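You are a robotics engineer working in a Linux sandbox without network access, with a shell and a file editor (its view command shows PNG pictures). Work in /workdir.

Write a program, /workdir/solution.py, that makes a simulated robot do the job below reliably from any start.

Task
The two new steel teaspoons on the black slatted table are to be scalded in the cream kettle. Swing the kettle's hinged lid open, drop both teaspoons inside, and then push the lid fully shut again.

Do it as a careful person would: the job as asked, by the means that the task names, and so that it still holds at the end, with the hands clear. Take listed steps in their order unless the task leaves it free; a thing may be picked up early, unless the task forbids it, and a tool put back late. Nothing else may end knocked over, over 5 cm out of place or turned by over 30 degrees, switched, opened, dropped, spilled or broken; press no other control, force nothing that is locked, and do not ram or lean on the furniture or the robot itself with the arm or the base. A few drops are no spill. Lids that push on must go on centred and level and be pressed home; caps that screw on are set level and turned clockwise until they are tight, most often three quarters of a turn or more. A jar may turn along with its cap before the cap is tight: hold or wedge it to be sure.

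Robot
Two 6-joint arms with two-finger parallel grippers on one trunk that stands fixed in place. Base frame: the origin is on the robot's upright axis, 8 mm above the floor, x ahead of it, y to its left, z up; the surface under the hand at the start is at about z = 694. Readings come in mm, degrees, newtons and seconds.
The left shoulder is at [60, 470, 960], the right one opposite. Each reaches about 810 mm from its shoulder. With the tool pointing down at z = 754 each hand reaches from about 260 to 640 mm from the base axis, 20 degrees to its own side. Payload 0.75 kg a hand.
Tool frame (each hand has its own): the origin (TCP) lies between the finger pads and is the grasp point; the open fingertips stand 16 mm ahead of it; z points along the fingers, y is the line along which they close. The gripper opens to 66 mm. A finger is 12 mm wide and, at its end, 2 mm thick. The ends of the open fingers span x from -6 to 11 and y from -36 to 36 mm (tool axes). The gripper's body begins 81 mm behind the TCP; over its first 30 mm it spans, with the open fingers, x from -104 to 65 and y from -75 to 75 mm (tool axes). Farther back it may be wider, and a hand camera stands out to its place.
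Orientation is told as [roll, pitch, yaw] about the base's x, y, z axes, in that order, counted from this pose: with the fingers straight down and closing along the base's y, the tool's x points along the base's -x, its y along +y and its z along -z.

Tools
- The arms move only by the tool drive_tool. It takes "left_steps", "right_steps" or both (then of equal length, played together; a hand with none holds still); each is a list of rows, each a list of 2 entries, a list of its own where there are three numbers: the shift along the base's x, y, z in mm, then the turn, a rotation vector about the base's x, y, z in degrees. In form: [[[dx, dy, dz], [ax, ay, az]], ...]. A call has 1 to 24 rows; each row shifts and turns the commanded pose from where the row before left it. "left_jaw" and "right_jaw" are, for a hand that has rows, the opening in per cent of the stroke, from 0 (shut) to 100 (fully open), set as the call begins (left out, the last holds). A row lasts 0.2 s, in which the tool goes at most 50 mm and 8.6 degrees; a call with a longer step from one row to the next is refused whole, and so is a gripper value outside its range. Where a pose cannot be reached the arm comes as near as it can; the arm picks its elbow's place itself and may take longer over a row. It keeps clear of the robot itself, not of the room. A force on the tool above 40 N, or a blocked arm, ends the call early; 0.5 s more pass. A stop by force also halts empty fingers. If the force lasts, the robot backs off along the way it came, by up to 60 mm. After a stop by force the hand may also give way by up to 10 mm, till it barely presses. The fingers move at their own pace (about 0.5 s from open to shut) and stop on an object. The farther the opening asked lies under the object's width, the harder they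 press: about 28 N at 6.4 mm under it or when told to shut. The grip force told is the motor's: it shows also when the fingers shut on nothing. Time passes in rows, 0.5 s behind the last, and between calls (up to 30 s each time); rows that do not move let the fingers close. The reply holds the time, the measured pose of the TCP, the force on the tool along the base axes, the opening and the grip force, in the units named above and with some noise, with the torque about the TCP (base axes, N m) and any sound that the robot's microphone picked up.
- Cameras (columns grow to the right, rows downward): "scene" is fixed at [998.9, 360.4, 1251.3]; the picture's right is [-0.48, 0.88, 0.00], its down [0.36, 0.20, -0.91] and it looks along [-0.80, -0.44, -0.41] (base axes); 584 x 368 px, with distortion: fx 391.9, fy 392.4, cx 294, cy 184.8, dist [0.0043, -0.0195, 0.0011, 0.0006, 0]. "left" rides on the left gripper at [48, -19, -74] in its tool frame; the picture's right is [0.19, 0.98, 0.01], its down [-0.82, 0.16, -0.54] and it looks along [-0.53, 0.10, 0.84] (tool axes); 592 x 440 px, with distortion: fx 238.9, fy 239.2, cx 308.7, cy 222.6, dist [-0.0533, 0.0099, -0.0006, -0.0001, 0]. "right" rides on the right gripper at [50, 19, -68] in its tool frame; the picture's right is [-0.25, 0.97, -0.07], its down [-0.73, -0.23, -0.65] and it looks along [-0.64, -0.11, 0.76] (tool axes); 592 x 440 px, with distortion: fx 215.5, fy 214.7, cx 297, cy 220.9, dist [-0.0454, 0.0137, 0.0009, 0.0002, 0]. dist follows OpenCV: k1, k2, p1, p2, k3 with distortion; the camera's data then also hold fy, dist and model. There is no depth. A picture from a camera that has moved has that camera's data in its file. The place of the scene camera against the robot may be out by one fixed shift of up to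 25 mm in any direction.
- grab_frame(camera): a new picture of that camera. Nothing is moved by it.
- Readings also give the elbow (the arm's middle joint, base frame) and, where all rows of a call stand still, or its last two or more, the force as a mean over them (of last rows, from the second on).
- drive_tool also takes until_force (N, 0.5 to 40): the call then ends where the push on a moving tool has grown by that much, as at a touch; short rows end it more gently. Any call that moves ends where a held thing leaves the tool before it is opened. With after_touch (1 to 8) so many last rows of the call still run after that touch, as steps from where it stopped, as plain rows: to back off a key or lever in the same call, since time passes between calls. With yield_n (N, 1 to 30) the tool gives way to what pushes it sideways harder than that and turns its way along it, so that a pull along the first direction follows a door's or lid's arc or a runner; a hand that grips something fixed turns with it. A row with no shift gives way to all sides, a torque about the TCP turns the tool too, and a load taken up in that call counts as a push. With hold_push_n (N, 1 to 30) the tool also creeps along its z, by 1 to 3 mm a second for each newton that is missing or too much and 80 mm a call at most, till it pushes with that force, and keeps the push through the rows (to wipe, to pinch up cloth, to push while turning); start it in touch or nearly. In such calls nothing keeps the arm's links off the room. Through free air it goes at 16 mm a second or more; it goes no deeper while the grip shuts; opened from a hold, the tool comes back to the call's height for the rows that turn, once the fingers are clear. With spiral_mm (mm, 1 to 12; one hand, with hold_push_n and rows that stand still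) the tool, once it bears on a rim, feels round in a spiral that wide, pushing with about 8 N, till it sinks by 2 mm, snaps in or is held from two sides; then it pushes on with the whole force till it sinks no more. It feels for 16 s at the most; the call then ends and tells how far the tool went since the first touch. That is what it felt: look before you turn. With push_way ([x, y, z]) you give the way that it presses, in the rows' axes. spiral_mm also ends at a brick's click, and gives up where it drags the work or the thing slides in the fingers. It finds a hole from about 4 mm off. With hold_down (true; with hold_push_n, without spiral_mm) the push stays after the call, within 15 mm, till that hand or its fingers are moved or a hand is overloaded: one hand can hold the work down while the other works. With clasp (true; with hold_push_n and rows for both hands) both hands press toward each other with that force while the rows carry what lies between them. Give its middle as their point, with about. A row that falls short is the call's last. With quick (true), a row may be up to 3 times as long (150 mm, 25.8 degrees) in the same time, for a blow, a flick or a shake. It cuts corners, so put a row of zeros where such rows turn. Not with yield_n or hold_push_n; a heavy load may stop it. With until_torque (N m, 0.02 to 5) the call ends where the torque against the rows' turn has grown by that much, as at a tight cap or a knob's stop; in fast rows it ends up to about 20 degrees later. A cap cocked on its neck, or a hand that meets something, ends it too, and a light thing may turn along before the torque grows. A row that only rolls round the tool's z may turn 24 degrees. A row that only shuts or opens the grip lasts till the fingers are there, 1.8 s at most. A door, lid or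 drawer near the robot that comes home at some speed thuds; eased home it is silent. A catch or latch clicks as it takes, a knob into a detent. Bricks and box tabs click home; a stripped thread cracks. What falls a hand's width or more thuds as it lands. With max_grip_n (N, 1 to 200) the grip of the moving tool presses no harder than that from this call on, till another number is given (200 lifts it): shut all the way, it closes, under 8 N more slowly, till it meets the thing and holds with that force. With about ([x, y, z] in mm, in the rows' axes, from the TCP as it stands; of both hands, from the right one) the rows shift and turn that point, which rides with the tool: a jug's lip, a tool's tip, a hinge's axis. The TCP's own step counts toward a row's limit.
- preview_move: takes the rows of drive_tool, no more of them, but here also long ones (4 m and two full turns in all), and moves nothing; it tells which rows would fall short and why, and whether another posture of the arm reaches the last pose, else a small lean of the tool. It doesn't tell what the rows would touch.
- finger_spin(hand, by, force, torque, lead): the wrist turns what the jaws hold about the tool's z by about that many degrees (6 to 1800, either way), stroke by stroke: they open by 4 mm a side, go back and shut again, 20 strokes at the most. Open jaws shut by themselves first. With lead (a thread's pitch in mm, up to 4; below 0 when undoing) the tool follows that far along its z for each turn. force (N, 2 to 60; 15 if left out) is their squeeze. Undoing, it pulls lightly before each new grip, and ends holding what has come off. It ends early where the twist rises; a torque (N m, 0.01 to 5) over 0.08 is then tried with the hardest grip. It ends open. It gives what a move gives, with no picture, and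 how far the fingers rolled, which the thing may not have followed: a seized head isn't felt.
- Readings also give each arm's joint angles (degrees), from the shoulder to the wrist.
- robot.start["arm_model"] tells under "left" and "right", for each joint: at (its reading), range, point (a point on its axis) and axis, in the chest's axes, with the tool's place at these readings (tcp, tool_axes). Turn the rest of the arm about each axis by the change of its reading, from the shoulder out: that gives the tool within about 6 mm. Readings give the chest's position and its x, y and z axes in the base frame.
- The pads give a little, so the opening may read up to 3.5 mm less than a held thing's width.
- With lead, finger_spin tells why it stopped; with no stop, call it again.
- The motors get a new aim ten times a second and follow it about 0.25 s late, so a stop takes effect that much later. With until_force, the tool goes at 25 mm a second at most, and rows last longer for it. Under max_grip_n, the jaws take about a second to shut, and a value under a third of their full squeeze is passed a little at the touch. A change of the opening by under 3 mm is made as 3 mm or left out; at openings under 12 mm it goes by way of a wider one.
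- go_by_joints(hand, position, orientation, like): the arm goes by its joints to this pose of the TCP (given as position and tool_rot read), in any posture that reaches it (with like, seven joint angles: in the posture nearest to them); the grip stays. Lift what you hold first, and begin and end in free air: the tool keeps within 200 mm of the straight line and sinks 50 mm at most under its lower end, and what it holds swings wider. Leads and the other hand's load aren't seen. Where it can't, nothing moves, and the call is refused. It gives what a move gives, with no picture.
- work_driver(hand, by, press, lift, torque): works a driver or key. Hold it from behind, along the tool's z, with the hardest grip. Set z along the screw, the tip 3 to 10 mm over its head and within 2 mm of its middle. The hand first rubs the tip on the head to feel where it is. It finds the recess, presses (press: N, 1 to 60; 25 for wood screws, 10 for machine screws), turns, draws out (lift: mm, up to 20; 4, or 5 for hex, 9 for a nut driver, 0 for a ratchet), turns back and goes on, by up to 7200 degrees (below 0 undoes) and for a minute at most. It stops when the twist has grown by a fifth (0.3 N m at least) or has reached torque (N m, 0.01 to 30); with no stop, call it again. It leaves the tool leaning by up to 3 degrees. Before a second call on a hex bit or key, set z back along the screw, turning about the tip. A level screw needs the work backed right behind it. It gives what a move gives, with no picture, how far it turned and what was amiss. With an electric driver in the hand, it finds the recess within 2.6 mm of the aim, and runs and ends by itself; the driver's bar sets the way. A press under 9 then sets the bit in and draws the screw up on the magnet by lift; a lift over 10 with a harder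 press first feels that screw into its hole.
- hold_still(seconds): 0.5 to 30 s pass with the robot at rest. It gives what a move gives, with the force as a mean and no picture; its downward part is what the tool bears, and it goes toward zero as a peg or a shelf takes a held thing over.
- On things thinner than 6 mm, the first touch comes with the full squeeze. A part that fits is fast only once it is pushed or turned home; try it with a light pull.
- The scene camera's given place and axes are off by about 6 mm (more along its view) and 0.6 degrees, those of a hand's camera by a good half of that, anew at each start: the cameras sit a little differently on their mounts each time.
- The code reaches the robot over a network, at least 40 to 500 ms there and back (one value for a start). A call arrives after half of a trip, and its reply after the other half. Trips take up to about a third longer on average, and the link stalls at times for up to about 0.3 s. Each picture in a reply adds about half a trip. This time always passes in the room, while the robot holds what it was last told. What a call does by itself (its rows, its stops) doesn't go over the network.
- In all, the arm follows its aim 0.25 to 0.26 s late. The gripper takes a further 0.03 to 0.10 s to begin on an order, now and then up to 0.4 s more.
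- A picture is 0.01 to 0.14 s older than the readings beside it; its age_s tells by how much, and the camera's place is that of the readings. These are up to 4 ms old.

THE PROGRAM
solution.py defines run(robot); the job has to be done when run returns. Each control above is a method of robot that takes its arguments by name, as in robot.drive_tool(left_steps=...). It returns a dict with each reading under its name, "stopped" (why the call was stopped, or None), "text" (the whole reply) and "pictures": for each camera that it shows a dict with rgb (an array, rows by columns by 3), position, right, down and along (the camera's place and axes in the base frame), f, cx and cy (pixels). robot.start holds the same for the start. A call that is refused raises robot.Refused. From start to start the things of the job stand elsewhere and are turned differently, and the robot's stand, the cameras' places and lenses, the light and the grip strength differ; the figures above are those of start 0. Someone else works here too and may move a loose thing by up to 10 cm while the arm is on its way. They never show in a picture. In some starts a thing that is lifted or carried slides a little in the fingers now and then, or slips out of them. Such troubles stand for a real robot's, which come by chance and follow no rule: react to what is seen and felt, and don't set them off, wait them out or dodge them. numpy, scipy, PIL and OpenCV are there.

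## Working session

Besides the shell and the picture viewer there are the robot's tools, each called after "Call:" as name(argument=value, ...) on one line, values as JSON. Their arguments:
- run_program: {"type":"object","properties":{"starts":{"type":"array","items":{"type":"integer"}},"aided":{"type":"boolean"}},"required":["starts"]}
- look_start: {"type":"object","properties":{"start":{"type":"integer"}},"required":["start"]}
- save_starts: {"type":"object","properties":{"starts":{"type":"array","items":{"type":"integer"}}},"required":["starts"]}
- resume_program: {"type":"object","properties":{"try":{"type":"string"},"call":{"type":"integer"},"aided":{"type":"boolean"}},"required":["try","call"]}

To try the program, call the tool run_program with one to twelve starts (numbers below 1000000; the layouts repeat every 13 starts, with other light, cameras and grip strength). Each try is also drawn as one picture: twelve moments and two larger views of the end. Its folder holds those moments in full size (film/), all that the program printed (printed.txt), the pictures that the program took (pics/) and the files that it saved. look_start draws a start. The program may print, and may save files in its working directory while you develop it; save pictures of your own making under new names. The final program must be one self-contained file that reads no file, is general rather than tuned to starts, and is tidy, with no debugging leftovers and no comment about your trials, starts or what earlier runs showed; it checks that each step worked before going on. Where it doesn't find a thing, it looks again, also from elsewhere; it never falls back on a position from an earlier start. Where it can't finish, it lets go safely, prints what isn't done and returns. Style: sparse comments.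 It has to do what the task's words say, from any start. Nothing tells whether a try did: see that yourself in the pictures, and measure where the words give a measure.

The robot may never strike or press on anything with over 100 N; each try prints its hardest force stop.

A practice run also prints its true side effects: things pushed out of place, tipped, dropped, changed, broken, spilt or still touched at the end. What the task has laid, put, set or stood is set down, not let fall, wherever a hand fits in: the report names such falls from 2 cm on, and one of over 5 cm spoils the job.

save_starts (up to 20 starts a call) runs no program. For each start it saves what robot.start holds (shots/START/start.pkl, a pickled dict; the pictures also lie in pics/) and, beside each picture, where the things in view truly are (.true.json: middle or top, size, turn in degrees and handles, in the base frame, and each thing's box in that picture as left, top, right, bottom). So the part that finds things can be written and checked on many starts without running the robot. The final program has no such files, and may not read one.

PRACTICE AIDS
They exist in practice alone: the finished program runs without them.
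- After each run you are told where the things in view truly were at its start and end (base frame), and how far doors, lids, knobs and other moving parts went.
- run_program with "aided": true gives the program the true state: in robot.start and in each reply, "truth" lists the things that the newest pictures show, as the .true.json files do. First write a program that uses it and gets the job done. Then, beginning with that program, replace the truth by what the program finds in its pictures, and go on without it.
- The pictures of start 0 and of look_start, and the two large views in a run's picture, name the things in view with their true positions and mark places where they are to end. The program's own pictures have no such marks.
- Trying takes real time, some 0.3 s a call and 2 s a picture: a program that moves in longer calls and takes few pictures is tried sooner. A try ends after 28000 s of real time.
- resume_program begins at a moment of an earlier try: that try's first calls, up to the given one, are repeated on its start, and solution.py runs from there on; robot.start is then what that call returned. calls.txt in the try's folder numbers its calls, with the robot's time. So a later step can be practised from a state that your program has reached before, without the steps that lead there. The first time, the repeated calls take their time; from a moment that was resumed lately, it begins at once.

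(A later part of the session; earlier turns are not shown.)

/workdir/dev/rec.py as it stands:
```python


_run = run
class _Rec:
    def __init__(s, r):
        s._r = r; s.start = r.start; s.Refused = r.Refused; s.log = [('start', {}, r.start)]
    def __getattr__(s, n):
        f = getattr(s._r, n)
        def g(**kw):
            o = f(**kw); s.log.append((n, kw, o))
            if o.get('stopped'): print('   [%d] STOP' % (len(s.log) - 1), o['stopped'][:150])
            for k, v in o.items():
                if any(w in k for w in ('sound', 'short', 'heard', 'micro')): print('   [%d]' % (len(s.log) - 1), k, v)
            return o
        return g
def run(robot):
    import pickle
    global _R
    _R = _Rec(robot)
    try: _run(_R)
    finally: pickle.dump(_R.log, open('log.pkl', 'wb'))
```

```bash
cd /workdir && ls -la . src dev runs | head -120 && cat dev/mk.sh && cat src/a_geom.py
```

```text
.:
total 64
drwxr-xr-x  9 agent agent  4096 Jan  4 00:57 .
drwxr-xr-x 22 root  root   4096 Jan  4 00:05 ..
drwxr-xr-x  2 agent agent  4096 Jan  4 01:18 __pycache__
drwxr-xr-x  2 agent agent  4096 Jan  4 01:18 dev
drwxr-xr-x  2 agent agent  4096 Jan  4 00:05 pics
drwxr-xr-x 36 agent agent  4096 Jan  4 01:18 runs
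drwxr-xr-x 42 agent agent  4096 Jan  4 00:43 shots
-rw-r--r--  1 agent agent 27855 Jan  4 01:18 solution.py
drwxr-xr-x  2 agent agent  4096 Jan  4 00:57 src
drwxr-xr-x  3 agent agent  4096 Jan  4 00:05 start0

dev:
total 333008
drwxr-xr-x 2 agent agent      4096 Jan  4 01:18 .
drwxr-xr-x 9 agent agent      4096 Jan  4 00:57 ..
-rw-r--r-- 1 agent agent      3164 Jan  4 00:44 arm0.py
-rw-r--r-- 1 agent agent      1882 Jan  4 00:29 base.py
-rw-r--r-- 1 agent agent      2599 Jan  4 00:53 lib.py
-rw-r--r-- 1 agent agent   1560789 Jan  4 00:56 m1.png
-rw-r--r-- 1 agent agent    267467 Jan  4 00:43 m2.png
-rwxr-xr-x 1 agent agent       102 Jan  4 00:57 mk.sh
-rw-r--r-- 1 agent agent       641 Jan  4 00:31 mont.py
-rw-r--r-- 1 agent agent      1050 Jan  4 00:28 ov.py
-rw-r--r-- 1 agent agent   2420435 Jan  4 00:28 ov_left_0.png
-rw-r--r-- 1 agent agent   2402640 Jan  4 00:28 ov_left_12.png
-rw-r--r-- 1 agent agent    817886 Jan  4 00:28 ov_left_18.png
-rw-r--r-- 1 agent agent   2360666 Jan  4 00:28 ov_left_6.png
-rw-r--r-- 1 agent agent   2491980 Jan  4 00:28 ov_right_0.png
-rw-r--r-- 1 agent agent   2370424 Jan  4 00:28 ov_right_12.png
-rw-r--r-- 1 agent agent    797806 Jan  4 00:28 ov_right_18.png
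-rw-r--r-- 1 agent agent   2293435 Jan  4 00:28 ov_right_6.png
-rw-r--r-- 1 agent agent   2440553 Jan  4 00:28 ov_scene_0.png
-rw-r--r-- 1 agent agent   2371294 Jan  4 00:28 ov_scene_12.png
-rw-r--r-- 1 agent agent    737229 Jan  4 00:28 ov_scene_18.png
-rw-r--r-- 1 agent agent   2375100 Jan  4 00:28 ov_scene_6.png
-rw-r--r-- 1 agent agent       699 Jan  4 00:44 rec.py
-rw-r--r-- 1 agent agent      3316 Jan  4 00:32 slat0.py
-rw-r--r-- 1 agent agent       915 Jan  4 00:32 t1.py
-rw-r--r-- 1 agent agent      1486 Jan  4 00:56 t10.py
-rw-r--r-- 1 agent agent       526 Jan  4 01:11 t11.py
-rw-r--r-- 1 agent agent      1049 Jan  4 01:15 t12.py
-rw-r--r-- 1 agent agent      1027 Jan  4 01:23 t13.py
-rw-r--r-- 1 agent agent      1485 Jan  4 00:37 t2.py
-rw-r--r-- 1 agent agent       616 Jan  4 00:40 t3.py
-rw-r--r-- 1 agent agent      2259 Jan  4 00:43 t4.py
-rw-r--r-- 1 agent agent       642 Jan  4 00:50 t5.py
-rw-r--r-- 1 agent agent      2769 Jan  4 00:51 t6.py
-rw-r--r-- 1 agent agent       515 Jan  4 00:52 t7.py
-rw-r--r-- 1 agent agent       619 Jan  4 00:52 t8.py
-rw-r--r-- 1 agent agent      3135 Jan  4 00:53 t9.py
-rw-r--r-- 1 agent agent      1321 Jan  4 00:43 v1.py
-rw-r--r-- 1 agent agent 315143182 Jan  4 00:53 views5.pkl
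-rw-r--r-- 1 agent agent      1484 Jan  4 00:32 vis0.py
-rw-r--r-- 1 agent agent       841 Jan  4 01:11 x0.py
-rw-r--r-- 1 agent agent      2177 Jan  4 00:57 x1.py
-rw-r--r-- 1 agent agent      1358 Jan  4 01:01 x2.py
-rw-r--r-- 1 agent agent      1727 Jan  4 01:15 x3.py
-rw-r--r-- 1 agent agent      1565 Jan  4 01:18 x4.py

runs:
total 144
drwxr-xr-x 36 agent agent 4096 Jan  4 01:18 .
drwxr-xr-x  9 agent agent 4096 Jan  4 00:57 ..
drwxr-xr-x  4 agent agent 4096 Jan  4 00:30 002_start0
drwxr-xr-x  4 agent agent 4096 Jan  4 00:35 003_start0
drwxr-xr-x  4 agent agent 4096 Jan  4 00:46 005_start1
drwxr-xr-x  4 agent agent 4096 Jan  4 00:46 005_start10
drwxr-xr-x  4 agent agent 4096 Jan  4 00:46 005_start11
drwxr-xr-x  4 agent agent 4096 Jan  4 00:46 005_start12
drwxr-xr-x  4 agent agent 4096 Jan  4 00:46 005_start2
drwxr-xr-x  4 agent agent 4096 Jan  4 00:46 005_start3
drwxr-xr-x  4 agent agent 4096 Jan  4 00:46 005_start4
drwxr-xr-x  4 agent agent 4096 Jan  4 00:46 005_start5
drwxr-xr-x  4 agent agent 4096 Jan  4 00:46 005_start6
drwxr-xr-x  4 agent agent 4096 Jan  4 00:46 005_start7
drwxr-xr-x  4 agent agent 4096 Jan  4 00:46 005_start8
drwxr-xr-x  4 agent agent 4096 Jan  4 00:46 005_start9
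drwxr-xr-x  4 agent agent 4096 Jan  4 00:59 006_start0
drwxr-xr-x  4 agent agent 4096 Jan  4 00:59 006_start12
drwxr-xr-x  4 agent agent 4096 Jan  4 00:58 006_start6
drwxr-xr-x  4 agent agent 4096 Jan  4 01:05 007_start1
drwxr-xr-x  4 agent agent 4096 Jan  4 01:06 008_start0
drwxr-xr-x  4 agent agent 4096 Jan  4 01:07 008_start12
drwxr-xr-x  4 agent agent 4096 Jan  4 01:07 008_start5
drwxr-xr-x  4 agent agent 4096 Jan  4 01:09 008_start7
drwxr-xr-x  4 agent agent 4096 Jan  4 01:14 009_start0
drwxr-xr-x  4 agent agent 4096 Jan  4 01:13 009_start1
drwxr-xr-x  4 agent agent 4096 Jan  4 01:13 009_start10
drwxr-xr-x  4 agent agent 4096 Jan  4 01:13 009_start12
drwxr-xr-x  4 agent agent 4096 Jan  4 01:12 009_start5
drwxr-xr-x  4 agent agent 4096 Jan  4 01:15 009_start9
drwxr-xr-x  4 agent agent 4096 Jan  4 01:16 010_start1
drwxr-xr-x  4 agent agent 4096 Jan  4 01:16 010_start10
drwxr-xr-x  4 agent agent 4096 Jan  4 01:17 010_start12
drwxr-xr-x  4 agent agent 4096 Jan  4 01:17 010_start3
drwxr-xr-x  4 agent agent 4096 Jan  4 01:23 011_start12
drwxr-xr-x  4 agent agent 4096 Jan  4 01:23 011_start25

src:
total 40
drwxr-xr-x 2 agent agent 4096 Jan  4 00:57 .
drwxr-xr-x 9 agent agent 4096 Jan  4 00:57 ..
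-rw-r--r-- 1 agent agent 1937 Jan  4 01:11 a_geom.py
-rw-r--r-- 1 agent agent 9463 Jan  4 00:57 b_view.py
-rw-r--r-- 1 agent agent 1534 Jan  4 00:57 c_kettle.py
-rw-r--r-- 1 agent agent 7949 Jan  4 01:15 e_arm.py
-rw-r--r-- 1 agent agent 3867 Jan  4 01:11 f_plan.py
#!/bin/bash
cd /workdir; cat src/*.py "$@" dev/rec.py > solution.py; python -m py_compile solution.py
"""Open the kettle's lid, drop both teaspoons inside and push the lid shut.

Lengths are mm, angles degrees. Things are placed by x and y of the base frame
and by their height above the table top.
"""
import cv2
import numpy as np
from scipy.optimize import least_squares
from scipy.spatial.transform import Rotation

UP = np.array([0.0, 0.0, 1.0])
STILL = [[0.0, 0.0, 0.0], [0.0, 0.0, 0.0]]


class Trouble(Exception):
    pass


# Geometry

def unit(v):
    v = np.asarray(v, float)
    return v / np.linalg.norm(v, axis=-1, keepdims=True)


def length(v):
    return np.linalg.norm(v, axis=-1)


def turn(vector):
    return Rotation.from_rotvec(vector, degrees=True).as_matrix()


def about(axis, angle):
    """Turns about x, y or z by any array of angles."""
    cross = np.cross(np.eye(3), np.eye(3)["xyz".index(axis)])
    a = np.radians(angle)[..., None, None]
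    return np.eye(3) + np.sin(a) * cross + (1 - np.cos(a)) * (cross @ cross)


def inverse(R):
    return np.swapaxes(R, -1, -2)


def turn_of(matrix):
    return Rotation.from_matrix(matrix).as_rotvec(degrees=True)


def heading(angle):
    a = np.radians(angle)
    return np.stack([np.cos(a), np.sin(a), 0 * a], -1)


def bearing(v):
    return np.degrees(np.arctan2(v[..., 1], v[..., 0]))


def wrap(angle):
    return (angle + 180) % 360 - 180


def pointing(yaw, lean=0.0, side=0.0):
    """Tool axes with the camera facing yaw and the fingers leaning that way from straight down."""
    return about("z", yaw) @ about("x", side) @ about("y", 180 - lean)


def from_segment(points, a, b):
    along = np.subtract(b, a)
    share = np.clip((points - a) @ along / (along @ along), 0, 1)
    return length(points - a - share[..., None] * along)


def grid(*axes):
    return np.stack(np.meshgrid(*axes, indexing="ij"), -1).reshape(-1, len(axes)).astype(float)


def span(half, step):
    n = int(round(half / step))
    return np.arange(-n, n + 1) * float(step)
```

```bash
cd /workdir && cat src/b_view.py src/c_kettle.py
```

```text
def climb(score, x, step, halvings=4):
    """Maximise a score that takes a batch of parameter rows."""
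    moves = grid(*[[0, -1, 1]] * len(x)) * step
    for _ in range(40):
        scores = score(x + moves)
        best = scores.argmax()
        x = x + moves[best]
        if best == 0:
            moves, halvings = moves / 2, halvings - 1
            if not halvings:
                break
    return x, float(scores[best])


def in_batches(score, rows):
    return np.concatenate([score(rows[i:i + 2000]) for i in range(0, len(rows), 2000)])


# Cameras

SLAT_PITCH, SLAT_GAP = 57.0, 7.0
# Outline of a finger as its hand's camera sees it: tool axes, y from the inner face.
FINGER = np.array([[13.3, 12.9, -9.6], [8.4, 1.2, 15.9], [8.4, 0.2, 15.9], [-1.4, 0.0, 15.3], [-19.9, 5.2, -34.6]])


def sample(image, uv):
    return cv2.remap(image, uv.astype(np.float32), None, cv2.INTER_LINEAR)


def blurred(image, sigma):
    return cv2.GaussianBlur(image, (0, 0), sigma)


class View:
    def __init__(self, picture):
        self.rgb = np.asarray(picture["rgb"], np.float32)
        self.log = np.log(self.rgb.mean(2) + 15)
        self.p = np.array(picture["position"], float)
        axes = np.column_stack([picture["right"], picture["down"], picture["along"]])
        self.R = Rotation.from_matrix(axes).as_matrix()
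        self.K = np.array([[picture["f"], 0, picture["cx"]],
                           [0, picture.get("fy", picture["f"]), picture["cy"]], [0, 0, 1.0]])
        self.dist = np.array(picture.get("dist", np.zeros(5)), float)
        self.clear = np.zeros(self.log.shape, np.float32)
        self.clear[2:-2, 2:-2] = 1
        self.fields = {}
        rows, cols = self.log.shape
        corners = self.rays([[0, 0], [cols, 0], [0, rows], [cols, rows]]) @ self.R
        self.widest = np.max(1 / corners[:, 2] ** 2 - 1)

    def project(self, points):
        q = (points - self.p) @ self.R
        depth = np.maximum(q[..., 2], 1.0)
        x, y = q[..., 0] / depth, q[..., 1] / depth
        k1, k2, p1, p2, k3 = self.dist
        r2 = x * x + y * y
        inside = np.minimum(r2, min(self.widest, 4.5))
        gain = 1 + inside * (k1 + inside * (k2 + inside * k3))
        fade = inside / (r2 + 1e-12)
        u = x * gain + fade * (2 * p1 * x * y + p2 * (r2 + 2 * x * x))
        v = y * gain + fade * (2 * p2 * x * y + p1 * (r2 + 2 * y * y))
        return np.stack([self.K[0, 0] * u + self.K[0, 2], self.K[1, 1] * v + self.K[1, 2]], -1)

    def rays(self, uv):
        uv = np.asarray(uv, float).reshape(-1, 1, 2)
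        flat = cv2.undistortPointsIter(uv, self.K, self.dist, None, None, (3, 30, 1e-6)).reshape(-1, 2)
        return unit(np.column_stack([flat, np.ones(len(flat))]) @ self.R.T)

    def edges(self, blur):
        """Edge directions as doubled angles, with faint and strong edges weighted alike."""
        if blur not in self.fields:
            smooth = blurred(self.log, 0.8)
            gx, gy = cv2.Scharr(smooth, -1, 1, 0) / 32, cv2.Scharr(smooth, -1, 0, 1) / 32
            energy = gx * gx + gy * gy
            peak = cv2.dilate(energy, cv2.getStructuringElement(cv2.MORPH_ELLIPSE, (5, 5)))
            weight = self.clear / (peak + 4 * np.median(energy) + 2e-5)
            self.fields[blur] = blurred(np.dstack([gx * gx - gy * gy, 2 * gx * gy]) * weight[..., None], blur)
        return self.fields[blur]

    def support(self, starts, ends, blur):
        """How well each short line in space lies along an edge of the picture, from -1 to 1."""
        a, b = self.project(starts), self.project(ends)
        du, dv = np.moveaxis(b - a, -1, 0)
        field = sample(self.edges(blur), (a + b) / 2)
        return (field[..., 0] * (dv * dv - du * du) - 2 * field[..., 1] * du * dv) / (du * du + dv * dv + 1e-9)

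    def finger_shift(self, p, R, opening):
        """How far the fingers appear from where they are, in tool axes: the camera mount's error."""
        lines = [np.linspace(FINGER[i], FINGER[i + 1], n)[1:-1] + [0, opening / 2, 0]
                 for i, n in ((0, 23), (2, 13), (3, 33))]
        lines += [line * [1, -1, 1] for line in lines]
        starts, ends = np.vstack([line[:-1] for line in lines]), np.vstack([line[1:] for line in lines])

        def score(shifts, blur=0.6):
            return self.support(p + (starts + shifts[:, None]) @ R.T, p + (ends + shifts[:, None]) @ R.T, blur).mean(1)

        shifts = grid(span(12, 1.5), span(12, 1.5), span(17.5, 2.5)) @ self.R.T @ R
        rough = in_batches(lambda rows: score(rows, 2.5), shifts)
        return max((climb(score, shifts[i], 0.5) for i in np.argsort(-rough)[:8]), key=lambda fit: fit[1])

    def hide_fingers(self, p, R, opening):
        rows, cols = self.log.shape
        outline = np.vstack([[24, 45, -34], FINGER + [1, -1, 1], [-28, 6, -58]]) + [0, opening / 2, 0]
        for side in (1, -1):
            uv = self.project(p + outline * [1, side, 1] @ R.T)
            far = cols / 2 + side * cols
            uv = np.vstack([uv, [uv[-1, 0], 2 * rows], [far, 2 * rows], [far, uv[0, 1]]])
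            cv2.fillPoly(self.clear, [np.round(uv).astype(np.int32)], 0)
        self.fields.clear()

    def on_table(self, points):
        """Whether table points are in the picture and not behind the fingers."""
        return sample(self.clear, self.project(points)) > 0.99

    def slat_edges(self):
        """End rays and pixel lengths of the straight edges along the slats, and their common direction."""
        image = np.clip((self.log - np.log(15)) * 105, 0, 255).astype(np.uint8)
        found = cv2.createLineSegmentDetector(cv2.LSD_REFINE_STD, 0.8, 0.6, 1.5).detect(image)[0]
        if found is None:
            return None
        found = found.reshape(-1, 2, 2)
        a, b = self.rays(found[:, 0]), self.rays(found[:, 1])
        size = length(found[:, 0] - found[:, 1])
        keep = (size > 9) & (np.maximum(a[:, 2], b[:, 2]) < -0.12) & (sample(self.clear, found.mean(1)[None])[0] > 0.5)
        a, b, size = a[keep], b[keep], size[keep]

        def misfit(directions):
            normals = unit(np.cross(a + b, directions[:, None]))
            return (normals * a).sum(2) / length(a - b) * size

        def votes(angles):
            off = misfit(heading(angles[:, 0]) + np.radians(angles[:, 1:]) * UP) / (0.3 + 0.006 * size)
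            return (np.minimum(size, 80) * np.exp(-off ** 2)).sum(1)

        angles = grid(span(25, 0.5), span(10, 0.5))
        (yaw, rise), _ = climb(votes, angles[in_batches(votes, angles).argmax()], 0.25, 3)
        along = unit(heading(yaw) + np.radians(rise) * UP)
        keep = np.abs(misfit(along[None])[0]) < 0.6 + 0.004 * size
        return (a[keep], b[keep], size[keep], along) if keep.sum() >= 12 else None

    def fit_slats(self, height, doubt):
        """The table's axes, the camera's height and the place of a gap, from the evenly spaced slats."""
        found = self.slat_edges()
        if found is None:
            return None
        a, b, size, along = found
        across = unit(np.cross(UP, along))
        axes = np.column_stack([along, across, np.cross(along, across)])
        fan = np.arctan2((a + b) @ axes[:, 1], -(a + b) @ axes[:, 2])
        weight = size * (np.abs(fan) < 1.2)
        tries = grid(span(9, 0.25), height + span(doubt, 0.5))
        offsets = tries[:, 1:] * np.tan(fan - np.radians(tries[:, :1]))
        rhythm = (weight * np.exp(2j * np.pi * offsets / SLAT_PITCH)).sum(1) / (weight.sum() + 1e-9)
        best = (np.abs(rhythm) - 0.02 * ((tries[:, 1] - height) / doubt) ** 2 - 0.0003 * tries[:, 0] ** 2).argmax()
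        if abs(rhythm[best]) < 0.5:
            return None
        axes = axes @ turn([tries[best, 0], 0, 0])
        rays, weight = np.vstack([a, b]) @ axes, np.sqrt(np.tile(np.minimum(weight, 80), 2) / 20)

        def residuals(v):
            r = rays @ turn(v[:3])
            off = (v[3] * r[:, 1] / -r[:, 2] - v[4] + SLAT_PITCH / 2) % SLAT_PITCH - SLAT_PITCH / 2
            pixel = v[3] * np.hypot(r[:, 1], r[:, 2]) / r[:, 2] ** 2 / self.K[0, 0]
            error = (np.abs(off) - np.hypot(SLAT_GAP / 2, v[5] * pixel)) / np.hypot(0.6 * pixel, 0.4)
            return np.r_[weight * np.sign(error) * np.sqrt(np.log1p(error ** 2)), 3 * (v[5] - 1)]

        phase = np.angle(rhythm[best]) / (2 * np.pi) * SLAT_PITCH
        v = least_squares(residuals, [0, 0, 0, tries[best, 1], phase, 1], x_scale=[0.2, 0.2, 0.2, 1, 1, 0.3], max_nfev=40).x
        return axes @ turn(v[:3]), v[3], v[4]

    def level(self, pivot, table_z, doubt, slat_yaw=None):
        """Refer this camera to the table top, turning it about pivot. Returns whether the slats were seen."""
        fit = self.fit_slats(self.p[2] - table_z, doubt)
        if fit is None:
            return False
        axes, height, self.gap_at = fit
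        self.slat_yaw = bearing(axes[:, 0]) if slat_yaw is None else slat_yaw
        self.correct(pivot, turn(self.slat_yaw * UP) @ axes.T, 0.0)
        self.table_z, self.p[2] = self.p[2] - height, height
        return True

    def correct(self, pivot, skew, table_z):
        self.skew, self.table_z = skew, table_z
        self.p, self.R = pivot + skew @ (self.p - pivot) - table_z * UP, skew @ self.R

    def from_gap(self, points):
        """Signed distance of points from the middle of the nearest gap between slats."""
        across = (points - self.p) @ heading(self.slat_yaw + 90) - self.gap_at
        return (across + SLAT_PITCH / 2) % SLAT_PITCH - SLAT_PITCH / 2




# The kettle, in its own axes: x from its middle toward the handle

HINGE = np.array([60.4, 0.0, 199.0])
KNOB = np.array([-14.1, 0.0, 222.0])
RIM = 197.0
LID_STOP = 82.0


class Kettle:
    def __init__(self, x, y, yaw, lid=0.0):
        self.p, self.yaw, self.lid = np.array([x, y, 0.0]), yaw, lid
        self.R = about("z", yaw)

    def lid_axes(self, angle):
        return self.R @ about("y", angle)

    def on_lid(self, point, angle):
        return self.p + self.R @ HINGE + self.lid_axes(angle) @ (point - HINGE)

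    def from_body(self, points):
        q = (points - self.p) @ self.R
        radius, z = length(q[..., :2]), q[..., 2]
        wall = from_segment(np.stack([radius, z], -1), [78, 0], [55, RIM - 3]) - 4
        switch = heading(-62.0)
        return np.minimum.reduce([
            np.where((radius < 70) & (z < 80), -1, wall),
            from_segment(q, [-60, 0, 180], [-70, 0, 184]) - 15,
            from_segment(q, [66, 0, 178], [112, 0, 174]) - 13,
            from_segment(q, [118, 0, 170], [125, 0, 45]) - 14,
            from_segment(q, 80 * switch + 22 * UP, 108 * switch + 22 * UP) - 18])

    def from_lid(self, points, angle):
        q = ((points - self.p) @ self.R - HINGE) @ about("y", angle) + HINGE
        beside = np.maximum(np.maximum(length(q[..., :2]) - 53, -40 - q[..., 0]), 0)
        return np.minimum(np.hypot(beside, q[..., 2] - 203) - 7, length(q - KNOB) - 11)

    def distance(self, points):
        return np.minimum(self.from_body(points), self.from_lid(points, self.lid))
```

```bash
cd /workdir && cat src/e_arm.py src/f_plan.py
```

```text
# Arms

STROKE = 66.0
FINGERTIP = np.array([3.5, 0.0, 16.0])
PLATFORM_FRONT, PLATFORM_TOP, PLATFORM_BOTTOM = 200.0, 840.0, 760.0
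CLUTTER_HEIGHT = 50.0
CRANK = 11.23
LIMITS = np.array([[-125, -60, 42, -125, 12, -170], [125, 66, 160, 125, 122, 170]])
# How far a joint's aim has to lead it before friction lets it move.
SLACK = np.array([0.2, 0.75, 0.5, 0.0, 0.15, 0.0])
# Degrees that a joint gives per N m.
GIVE = np.array([0.5, 0.33, 0.2, 1.0, 0.5, 1.0])
# Balls (x, y, z, radius in tool axes) that enclose one finger and the rest of the hand.
FINGER_BALLS = np.array([[3.5, 2, 11, 5], [2, 5, -2, 9], [1, 8, -17, 14], [0, 13, -36, 21], [0, 16, -62, 27]])
HAND_BALLS = np.array([[0, 48, -92, 27], [0, -48, -92, 27], [0, 0, -105, 36], [0, 0, -150, 38], [0, 0, -195, 38],
                       [-50, 0, -105, 26], [-82, 0, -102, 29], [45, 0, -86, 28]])


class Arm:
    def __init__(self, rig, name):
        self.rig, self.name = rig, name
        model = rig.robot.start["arm_model"][name]
        points = np.array(model["point"])
        self.shoulder = points[1] + rig.reply["chest position"]
        self.side = np.sign(self.shoulder[1])
        self.upper, self.fore, self.hand = length(np.diff([*points[1::2], model["tcp"]], axis=0))
        self.table_z, self.skew = rig.table_z, np.eye(3)
        self.lead = np.zeros(6)
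        self.mount_error = None
        self.load = np.zeros((0, 4))

    def read(self, key):
        return np.array(self.rig.reply[f"{self.name}_{key}"], float)

    @property
    def p(self):
        return self.read("position") - self.table_z * UP

    @property
    def R(self):
        return self.skew @ Rotation.from_euler("xyz", self.read("tool_rot"), degrees=True).as_matrix() @ pointing(0)

    @property
    def q(self):
        return self.joints(self.p, self.R)

    @property
    def opening(self):
        return float(self.read("gripper_width"))

    def joints(self, p, R):
        R = self.skew.T @ R
        wrist = p + self.table_z * UP - self.hand * R[..., 2] - self.shoulder
        reach = length(wrist)
        bend = np.arccos(np.clip((reach ** 2 - self.upper ** 2 - self.fore ** 2) / (2 * self.upper * self.fore), -1, 1))
        lift = np.arccos(wrist[..., 2] / reach) - np.angle(self.upper + self.fore * np.exp(1j * bend))
        waist, shoulder, elbow = bearing(wrist), np.degrees(lift) - CRANK, np.degrees(bend) + CRANK
        W = inverse(about("z", waist) @ about("y", shoulder + elbow)) @ R
        pitch = np.degrees(np.arccos(np.clip(W[..., 2, 2], -1, 1)))
        return np.stack([waist, shoulder, elbow, bearing(W[..., 2]), pitch, bearing(W[..., 2, :] * [-1, 1, 1])], -1)

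    def links(self, q):
        """Elbow, wrist, TCP and tool axes at these joint angles."""
        waist = about("z", q[..., 0])
        fore = waist @ about("y", q[..., 1] + q[..., 2])
        R = fore @ about("z", q[..., 3]) @ about("y", q[..., 4]) @ about("z", q[..., 5])
        elbow = self.shoulder - self.table_z * UP + self.upper * (waist @ about("y", q[..., 1] + CRANK))[..., 2]
        wrist = elbow + self.fore * fore[..., 2]
        return elbow, wrist, wrist + self.hand * R[..., 2], self.skew @ R

    def ease(self, p, R):
        """Degrees to the nearest joint limit; negative where the pose is out of reach."""
        q = self.joints(p, R)
        return np.minimum(q - LIMITS[0], LIMITS[1] - q).min(-1)

    def balls(self, q, opening=None, load=()):
        """Middles and radii of balls round the forearm and hand, and the fingers if their opening is given."""
        elbow, wrist, p, R = self.links(q)
        parts = [HAND_BALLS, np.reshape(load, (-1, 4))]
        if opening is not None:
            parts += [(FINGER_BALLS + [0, opening / 2, 0, 0]) * [1, side, 1, 1] for side in (1, -1)]
        parts = np.vstack(parts)
        fore = wrist[..., None, :] + np.linspace(0.2, 0.8, 4)[:, None] * (elbow - wrist)[..., None, :]
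        return np.concatenate([fore, p[..., None, :] + parts[:, :3] @ inverse(R)], -2), np.r_[[38] * 4, parts[:, 3]]

    def clearance(self, q, obstacle, opening=None, load=()):
        middles, radii = self.balls(q, opening, load)
        z = middles[..., 2] + self.table_z
        platform = np.hypot(np.maximum(middles[..., 0] - PLATFORM_FRONT, 0), z - np.clip(z, PLATFORM_BOTTOM, PLATFORM_TOP))
        return (np.minimum(obstacle(middles), platform) - radii).min(-1)

    def call(self, rows, **options):
        self.rig.reply = self.rig.robot.drive_tool(**{f"{self.name}_steps": rows}, **options)
        if self.rig.reply["stopped"]:
            raise Trouble(f"the {self.name} arm stopped: {self.rig.reply['stopped']}")

    def grip(self, opening, **options):
        self.call([STILL] * 4, **{f"{self.name}_jaw": 100 * opening / STROKE}, **options)

    def divided(self, path, pace):
        """Joint waypoints at most pace mm and 7 degrees of the tool apart."""
        points = [path[0]]
        for a, b in zip(path, path[1:]):
            p, R = self.links(np.linspace(a, b, 9))[2:]
            steps = 8 * max(length(np.diff(p, axis=0)).max() / pace, length(turn_of(R[1:] @ inverse(R[:-1]))).max() / 7)
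            points += list(np.linspace(a, b, int(steps) + 2)[1:])
        return np.array(points)

    def drive(self, path, pace):
        path = self.divided([self.q, *path], pace)
        leads = [self.lead]
        for step in np.diff(path, axis=0):
            leads.append(np.clip(leads[-1] + 4 * step, -SLACK, SLACK))
        p, R = self.links(path + leads)[2:]
        rows = []
        for shift, spin in zip(np.diff(p, axis=0), turn_of(R[1:] @ inverse(R[:-1])) @ self.skew):
            n = int(max(length(shift) / 48, length(spin) / 8.4)) + 1
            rows += [[(shift / n).tolist(), (spin / n).tolist()]] * n
        rows.append(STILL)
        self.lead = np.zeros(6)
        for i in range(0, len(rows), 24):
            self.call(rows[i:i + 24])
        self.lead = np.clip(leads[-1] + path[-1] - self.q, -SLACK, SLACK)

    def line(self, p, R=None, pace=20.0):
        R = self.R if R is None else R
        shares = np.linspace(0, 1, int(length(p - self.p) / 18) + 2)[1:, None]
        self.drive(self.joints(self.p + shares * (p - self.p), turn(shares * turn_of(R @ self.R.T)) @ self.R), pace)

    def settle(self, p, R, within=1.5, pace=20.0):
        for _ in range(5):
            if length(p - self.p) < within and length(turn_of(R @ self.R.T)) < within + 0.5:
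                break
            self.line(p, R, pace)

    def strain(self, force, anchor):
        """Pull upward by that many newtons more, keeping the tool from wandering sideways off anchor."""
        levers = np.degrees(self.links(self.q + np.eye(6))[2] - self.p)[:, 2] / 1000
        p, R = self.links(self.q + force * levers * GIVE)[2:]
        shift = p - self.p + 0 * anchor
        self.call([[(shift / 2).tolist(), (turn_of(R @ self.R.T) / 2).tolist()]] * 2 + [STILL] * 2)
        self.lead = np.sign(force * levers) * SLACK

    def travel(self, p, R, pace=36.0):
        """Go to a pose through free air, raising and drawing in the arm as far as the way needs it."""
        def obstacle(points):
            return np.minimum(self.rig.from_things(points, self), points[..., 2] - CLUTTER_HEIGHT)

        ends = np.array([self.q, self.joints(p, R)])
        wanted = min(25, *self.clearance(ends, obstacle, self.opening, self.load) - 2)
        detours = grid([0, 8, 16, 28, 42], [0, 15, 30], [0, 8, 16, 28, 42], [0, 15, 30])
        for detour in detours[np.argsort(detours.sum(1), kind="stable")]:
            vias = ends + detour.reshape(2, 2) @ [[0, -1, 0, 0, 1, 0], [0, -1, 1, 0, 0, 0]]
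            path = [np.clip(via, *LIMITS) for via, end in zip(vias, ends) if (via != end).any()] + [ends[1]]
            if self.clearance(self.divided([ends[0], *path], 12), obstacle, self.opening, self.load).min() >= wanted:
                return self.drive(path, pace)
        raise Trouble(f"no free way for the {self.name} arm")


# Choosing poses

KNOB_IN_TOOL = np.array([3.5, 0.0, 8.0])
HANDLE_IN_TOOL = np.array([3.5, 0.0, 3.0])
HANDLE = np.array([84.0, 0.0, 178.0])
SPOUT = np.array([-66.0, 0.0, 196.0])
LID_OPEN = 82.0


def shortfall(value, wanted):
    """A cost that starts below the wanted margin and forbids a negative one."""
    return np.where(value < 0, np.inf, (np.maximum(wanted - value, 0) / wanted) ** 2)


def from_balls(points, middles, radii):
    return (length(points[..., None, :] - middles) - radii).min(-1)


def pose_cost(arm, p, R, obstacle, opening=None, load=()):
    cost = shortfall(arm.ease(p, R), 15)
    ok = np.isfinite(cost)
    cost[ok] += shortfall(arm.clearance(arm.joints(p[ok], R[ok]), obstacle, opening, load) - 5, 20)
    return cost


def knob_pose(kettle, hold, angle):
    """The tool on the knob. A hold is its turn on the knob and its lean against the shut and the open lid."""
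    twist, lean_shut, lean_open = np.transpose(hold)
    R = kettle.lid_axes(angle) @ pointing(twist, lean_shut + (lean_open - lean_shut) * angle / LID_OPEN)
    return kettle.on_lid(KNOB, angle) - R @ KNOB_IN_TOOL, R


def knob_holds(arm, kettle):
    leans = span(70, 10)
    holds = grid(np.arange(-180, 180, 15), span(60, 10), leans)
    cost = np.sin(np.radians(holds[:, 0])) ** 2 * (0.2 + np.abs(holds[:, 2] - holds[:, 1]) / 150)
    cost += 0.6 * (holds[:, 1] / 60) ** 2 + 0.5 * (holds[:, 2] / 70) ** 4
    for angle, back in ((0, 0), (0, 50), (25, 0), (55, 0), (LID_OPEN, 0), (LID_OPEN, 25)):
        ok = np.isfinite(cost)
        p, R = knob_pose(kettle, holds[ok], angle)
        cost[ok] += pose_cost(arm, p - back * R[..., 2], R, Kettle(*kettle.p[:2], kettle.yaw, angle).distance)
    best = cost.reshape(-1, len(leans)).argmin(1) + np.arange(0, len(cost), len(leans))
    best = best[np.argsort(cost[best])]
    return cost[best], holds[best]


def handle_poses(kettle):
    roll, flip, lean = grid(span(60, 10), [0, 180], span(60, 10)).T
    R = kettle.R @ about("x", roll) @ pointing(flip, lean)
    return kettle.p + kettle.R @ HANDLE - R @ HANDLE_IN_TOOL, R


def spout_poses(kettle):
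    yaw, lean, spin = grid(np.arange(-180, 180, 15), np.arange(10, 61, 10), [0, 90, 180, 270]).T
    R = pointing(yaw, lean) @ about("z", spin)
    return kettle.p + kettle.R @ SPOUT - R @ FINGERTIP, R


def plan_opening(arms, kettle, kinds=(False, True)):
    """Which arm swings the lid and how, and how the other one holds the kettle down."""
    best = (np.inf,)
    for holder, puller in (arms, arms[::-1]):
        holds = None
        for by_handle in kinds:
            p, R = (handle_poses if by_handle else spout_poses)(kettle)
            ready = p - 45 * R[..., 2] if by_handle else p + 30 * UP
            cost = pose_cost(holder, p, R, kettle.distance) + pose_cost(holder, ready, R, kettle.distance)
            cost += 0.3 * (1 + R[:, 2, 2])
            if cost.min() >= best[0]:
                continue
            holds = holds or knob_holds(puller, kettle)
            q = holder.joints(np.stack([p, ready], 1), R[:, None])
            for hold_cost, hold in zip(*holds):
                ok = np.flatnonzero(hold_cost + cost < best[0])
                if not len(ok):
                    break
                poses = [knob_pose(kettle, hold, angle) for angle in (0, 20)]
                poses.append((poses[0][0] - 50 * poses[0][1][:, 2], poses[0][1]))
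                middles, radii = puller.balls(np.array([puller.joints(*pose) for pose in poses]), 40)
                room = holder.clearance(q[ok], lambda points: from_balls(points, np.vstack(middles), np.tile(radii, 3)), 50 * by_handle)
                total = hold_cost + cost[ok] + shortfall(room.min(1) - 5, 30)
                i = ok[total.argmin()]
                if total.min() < best[0]:
                    best = total.min(), puller, hold, holder, by_handle, R[i]
    return best
```

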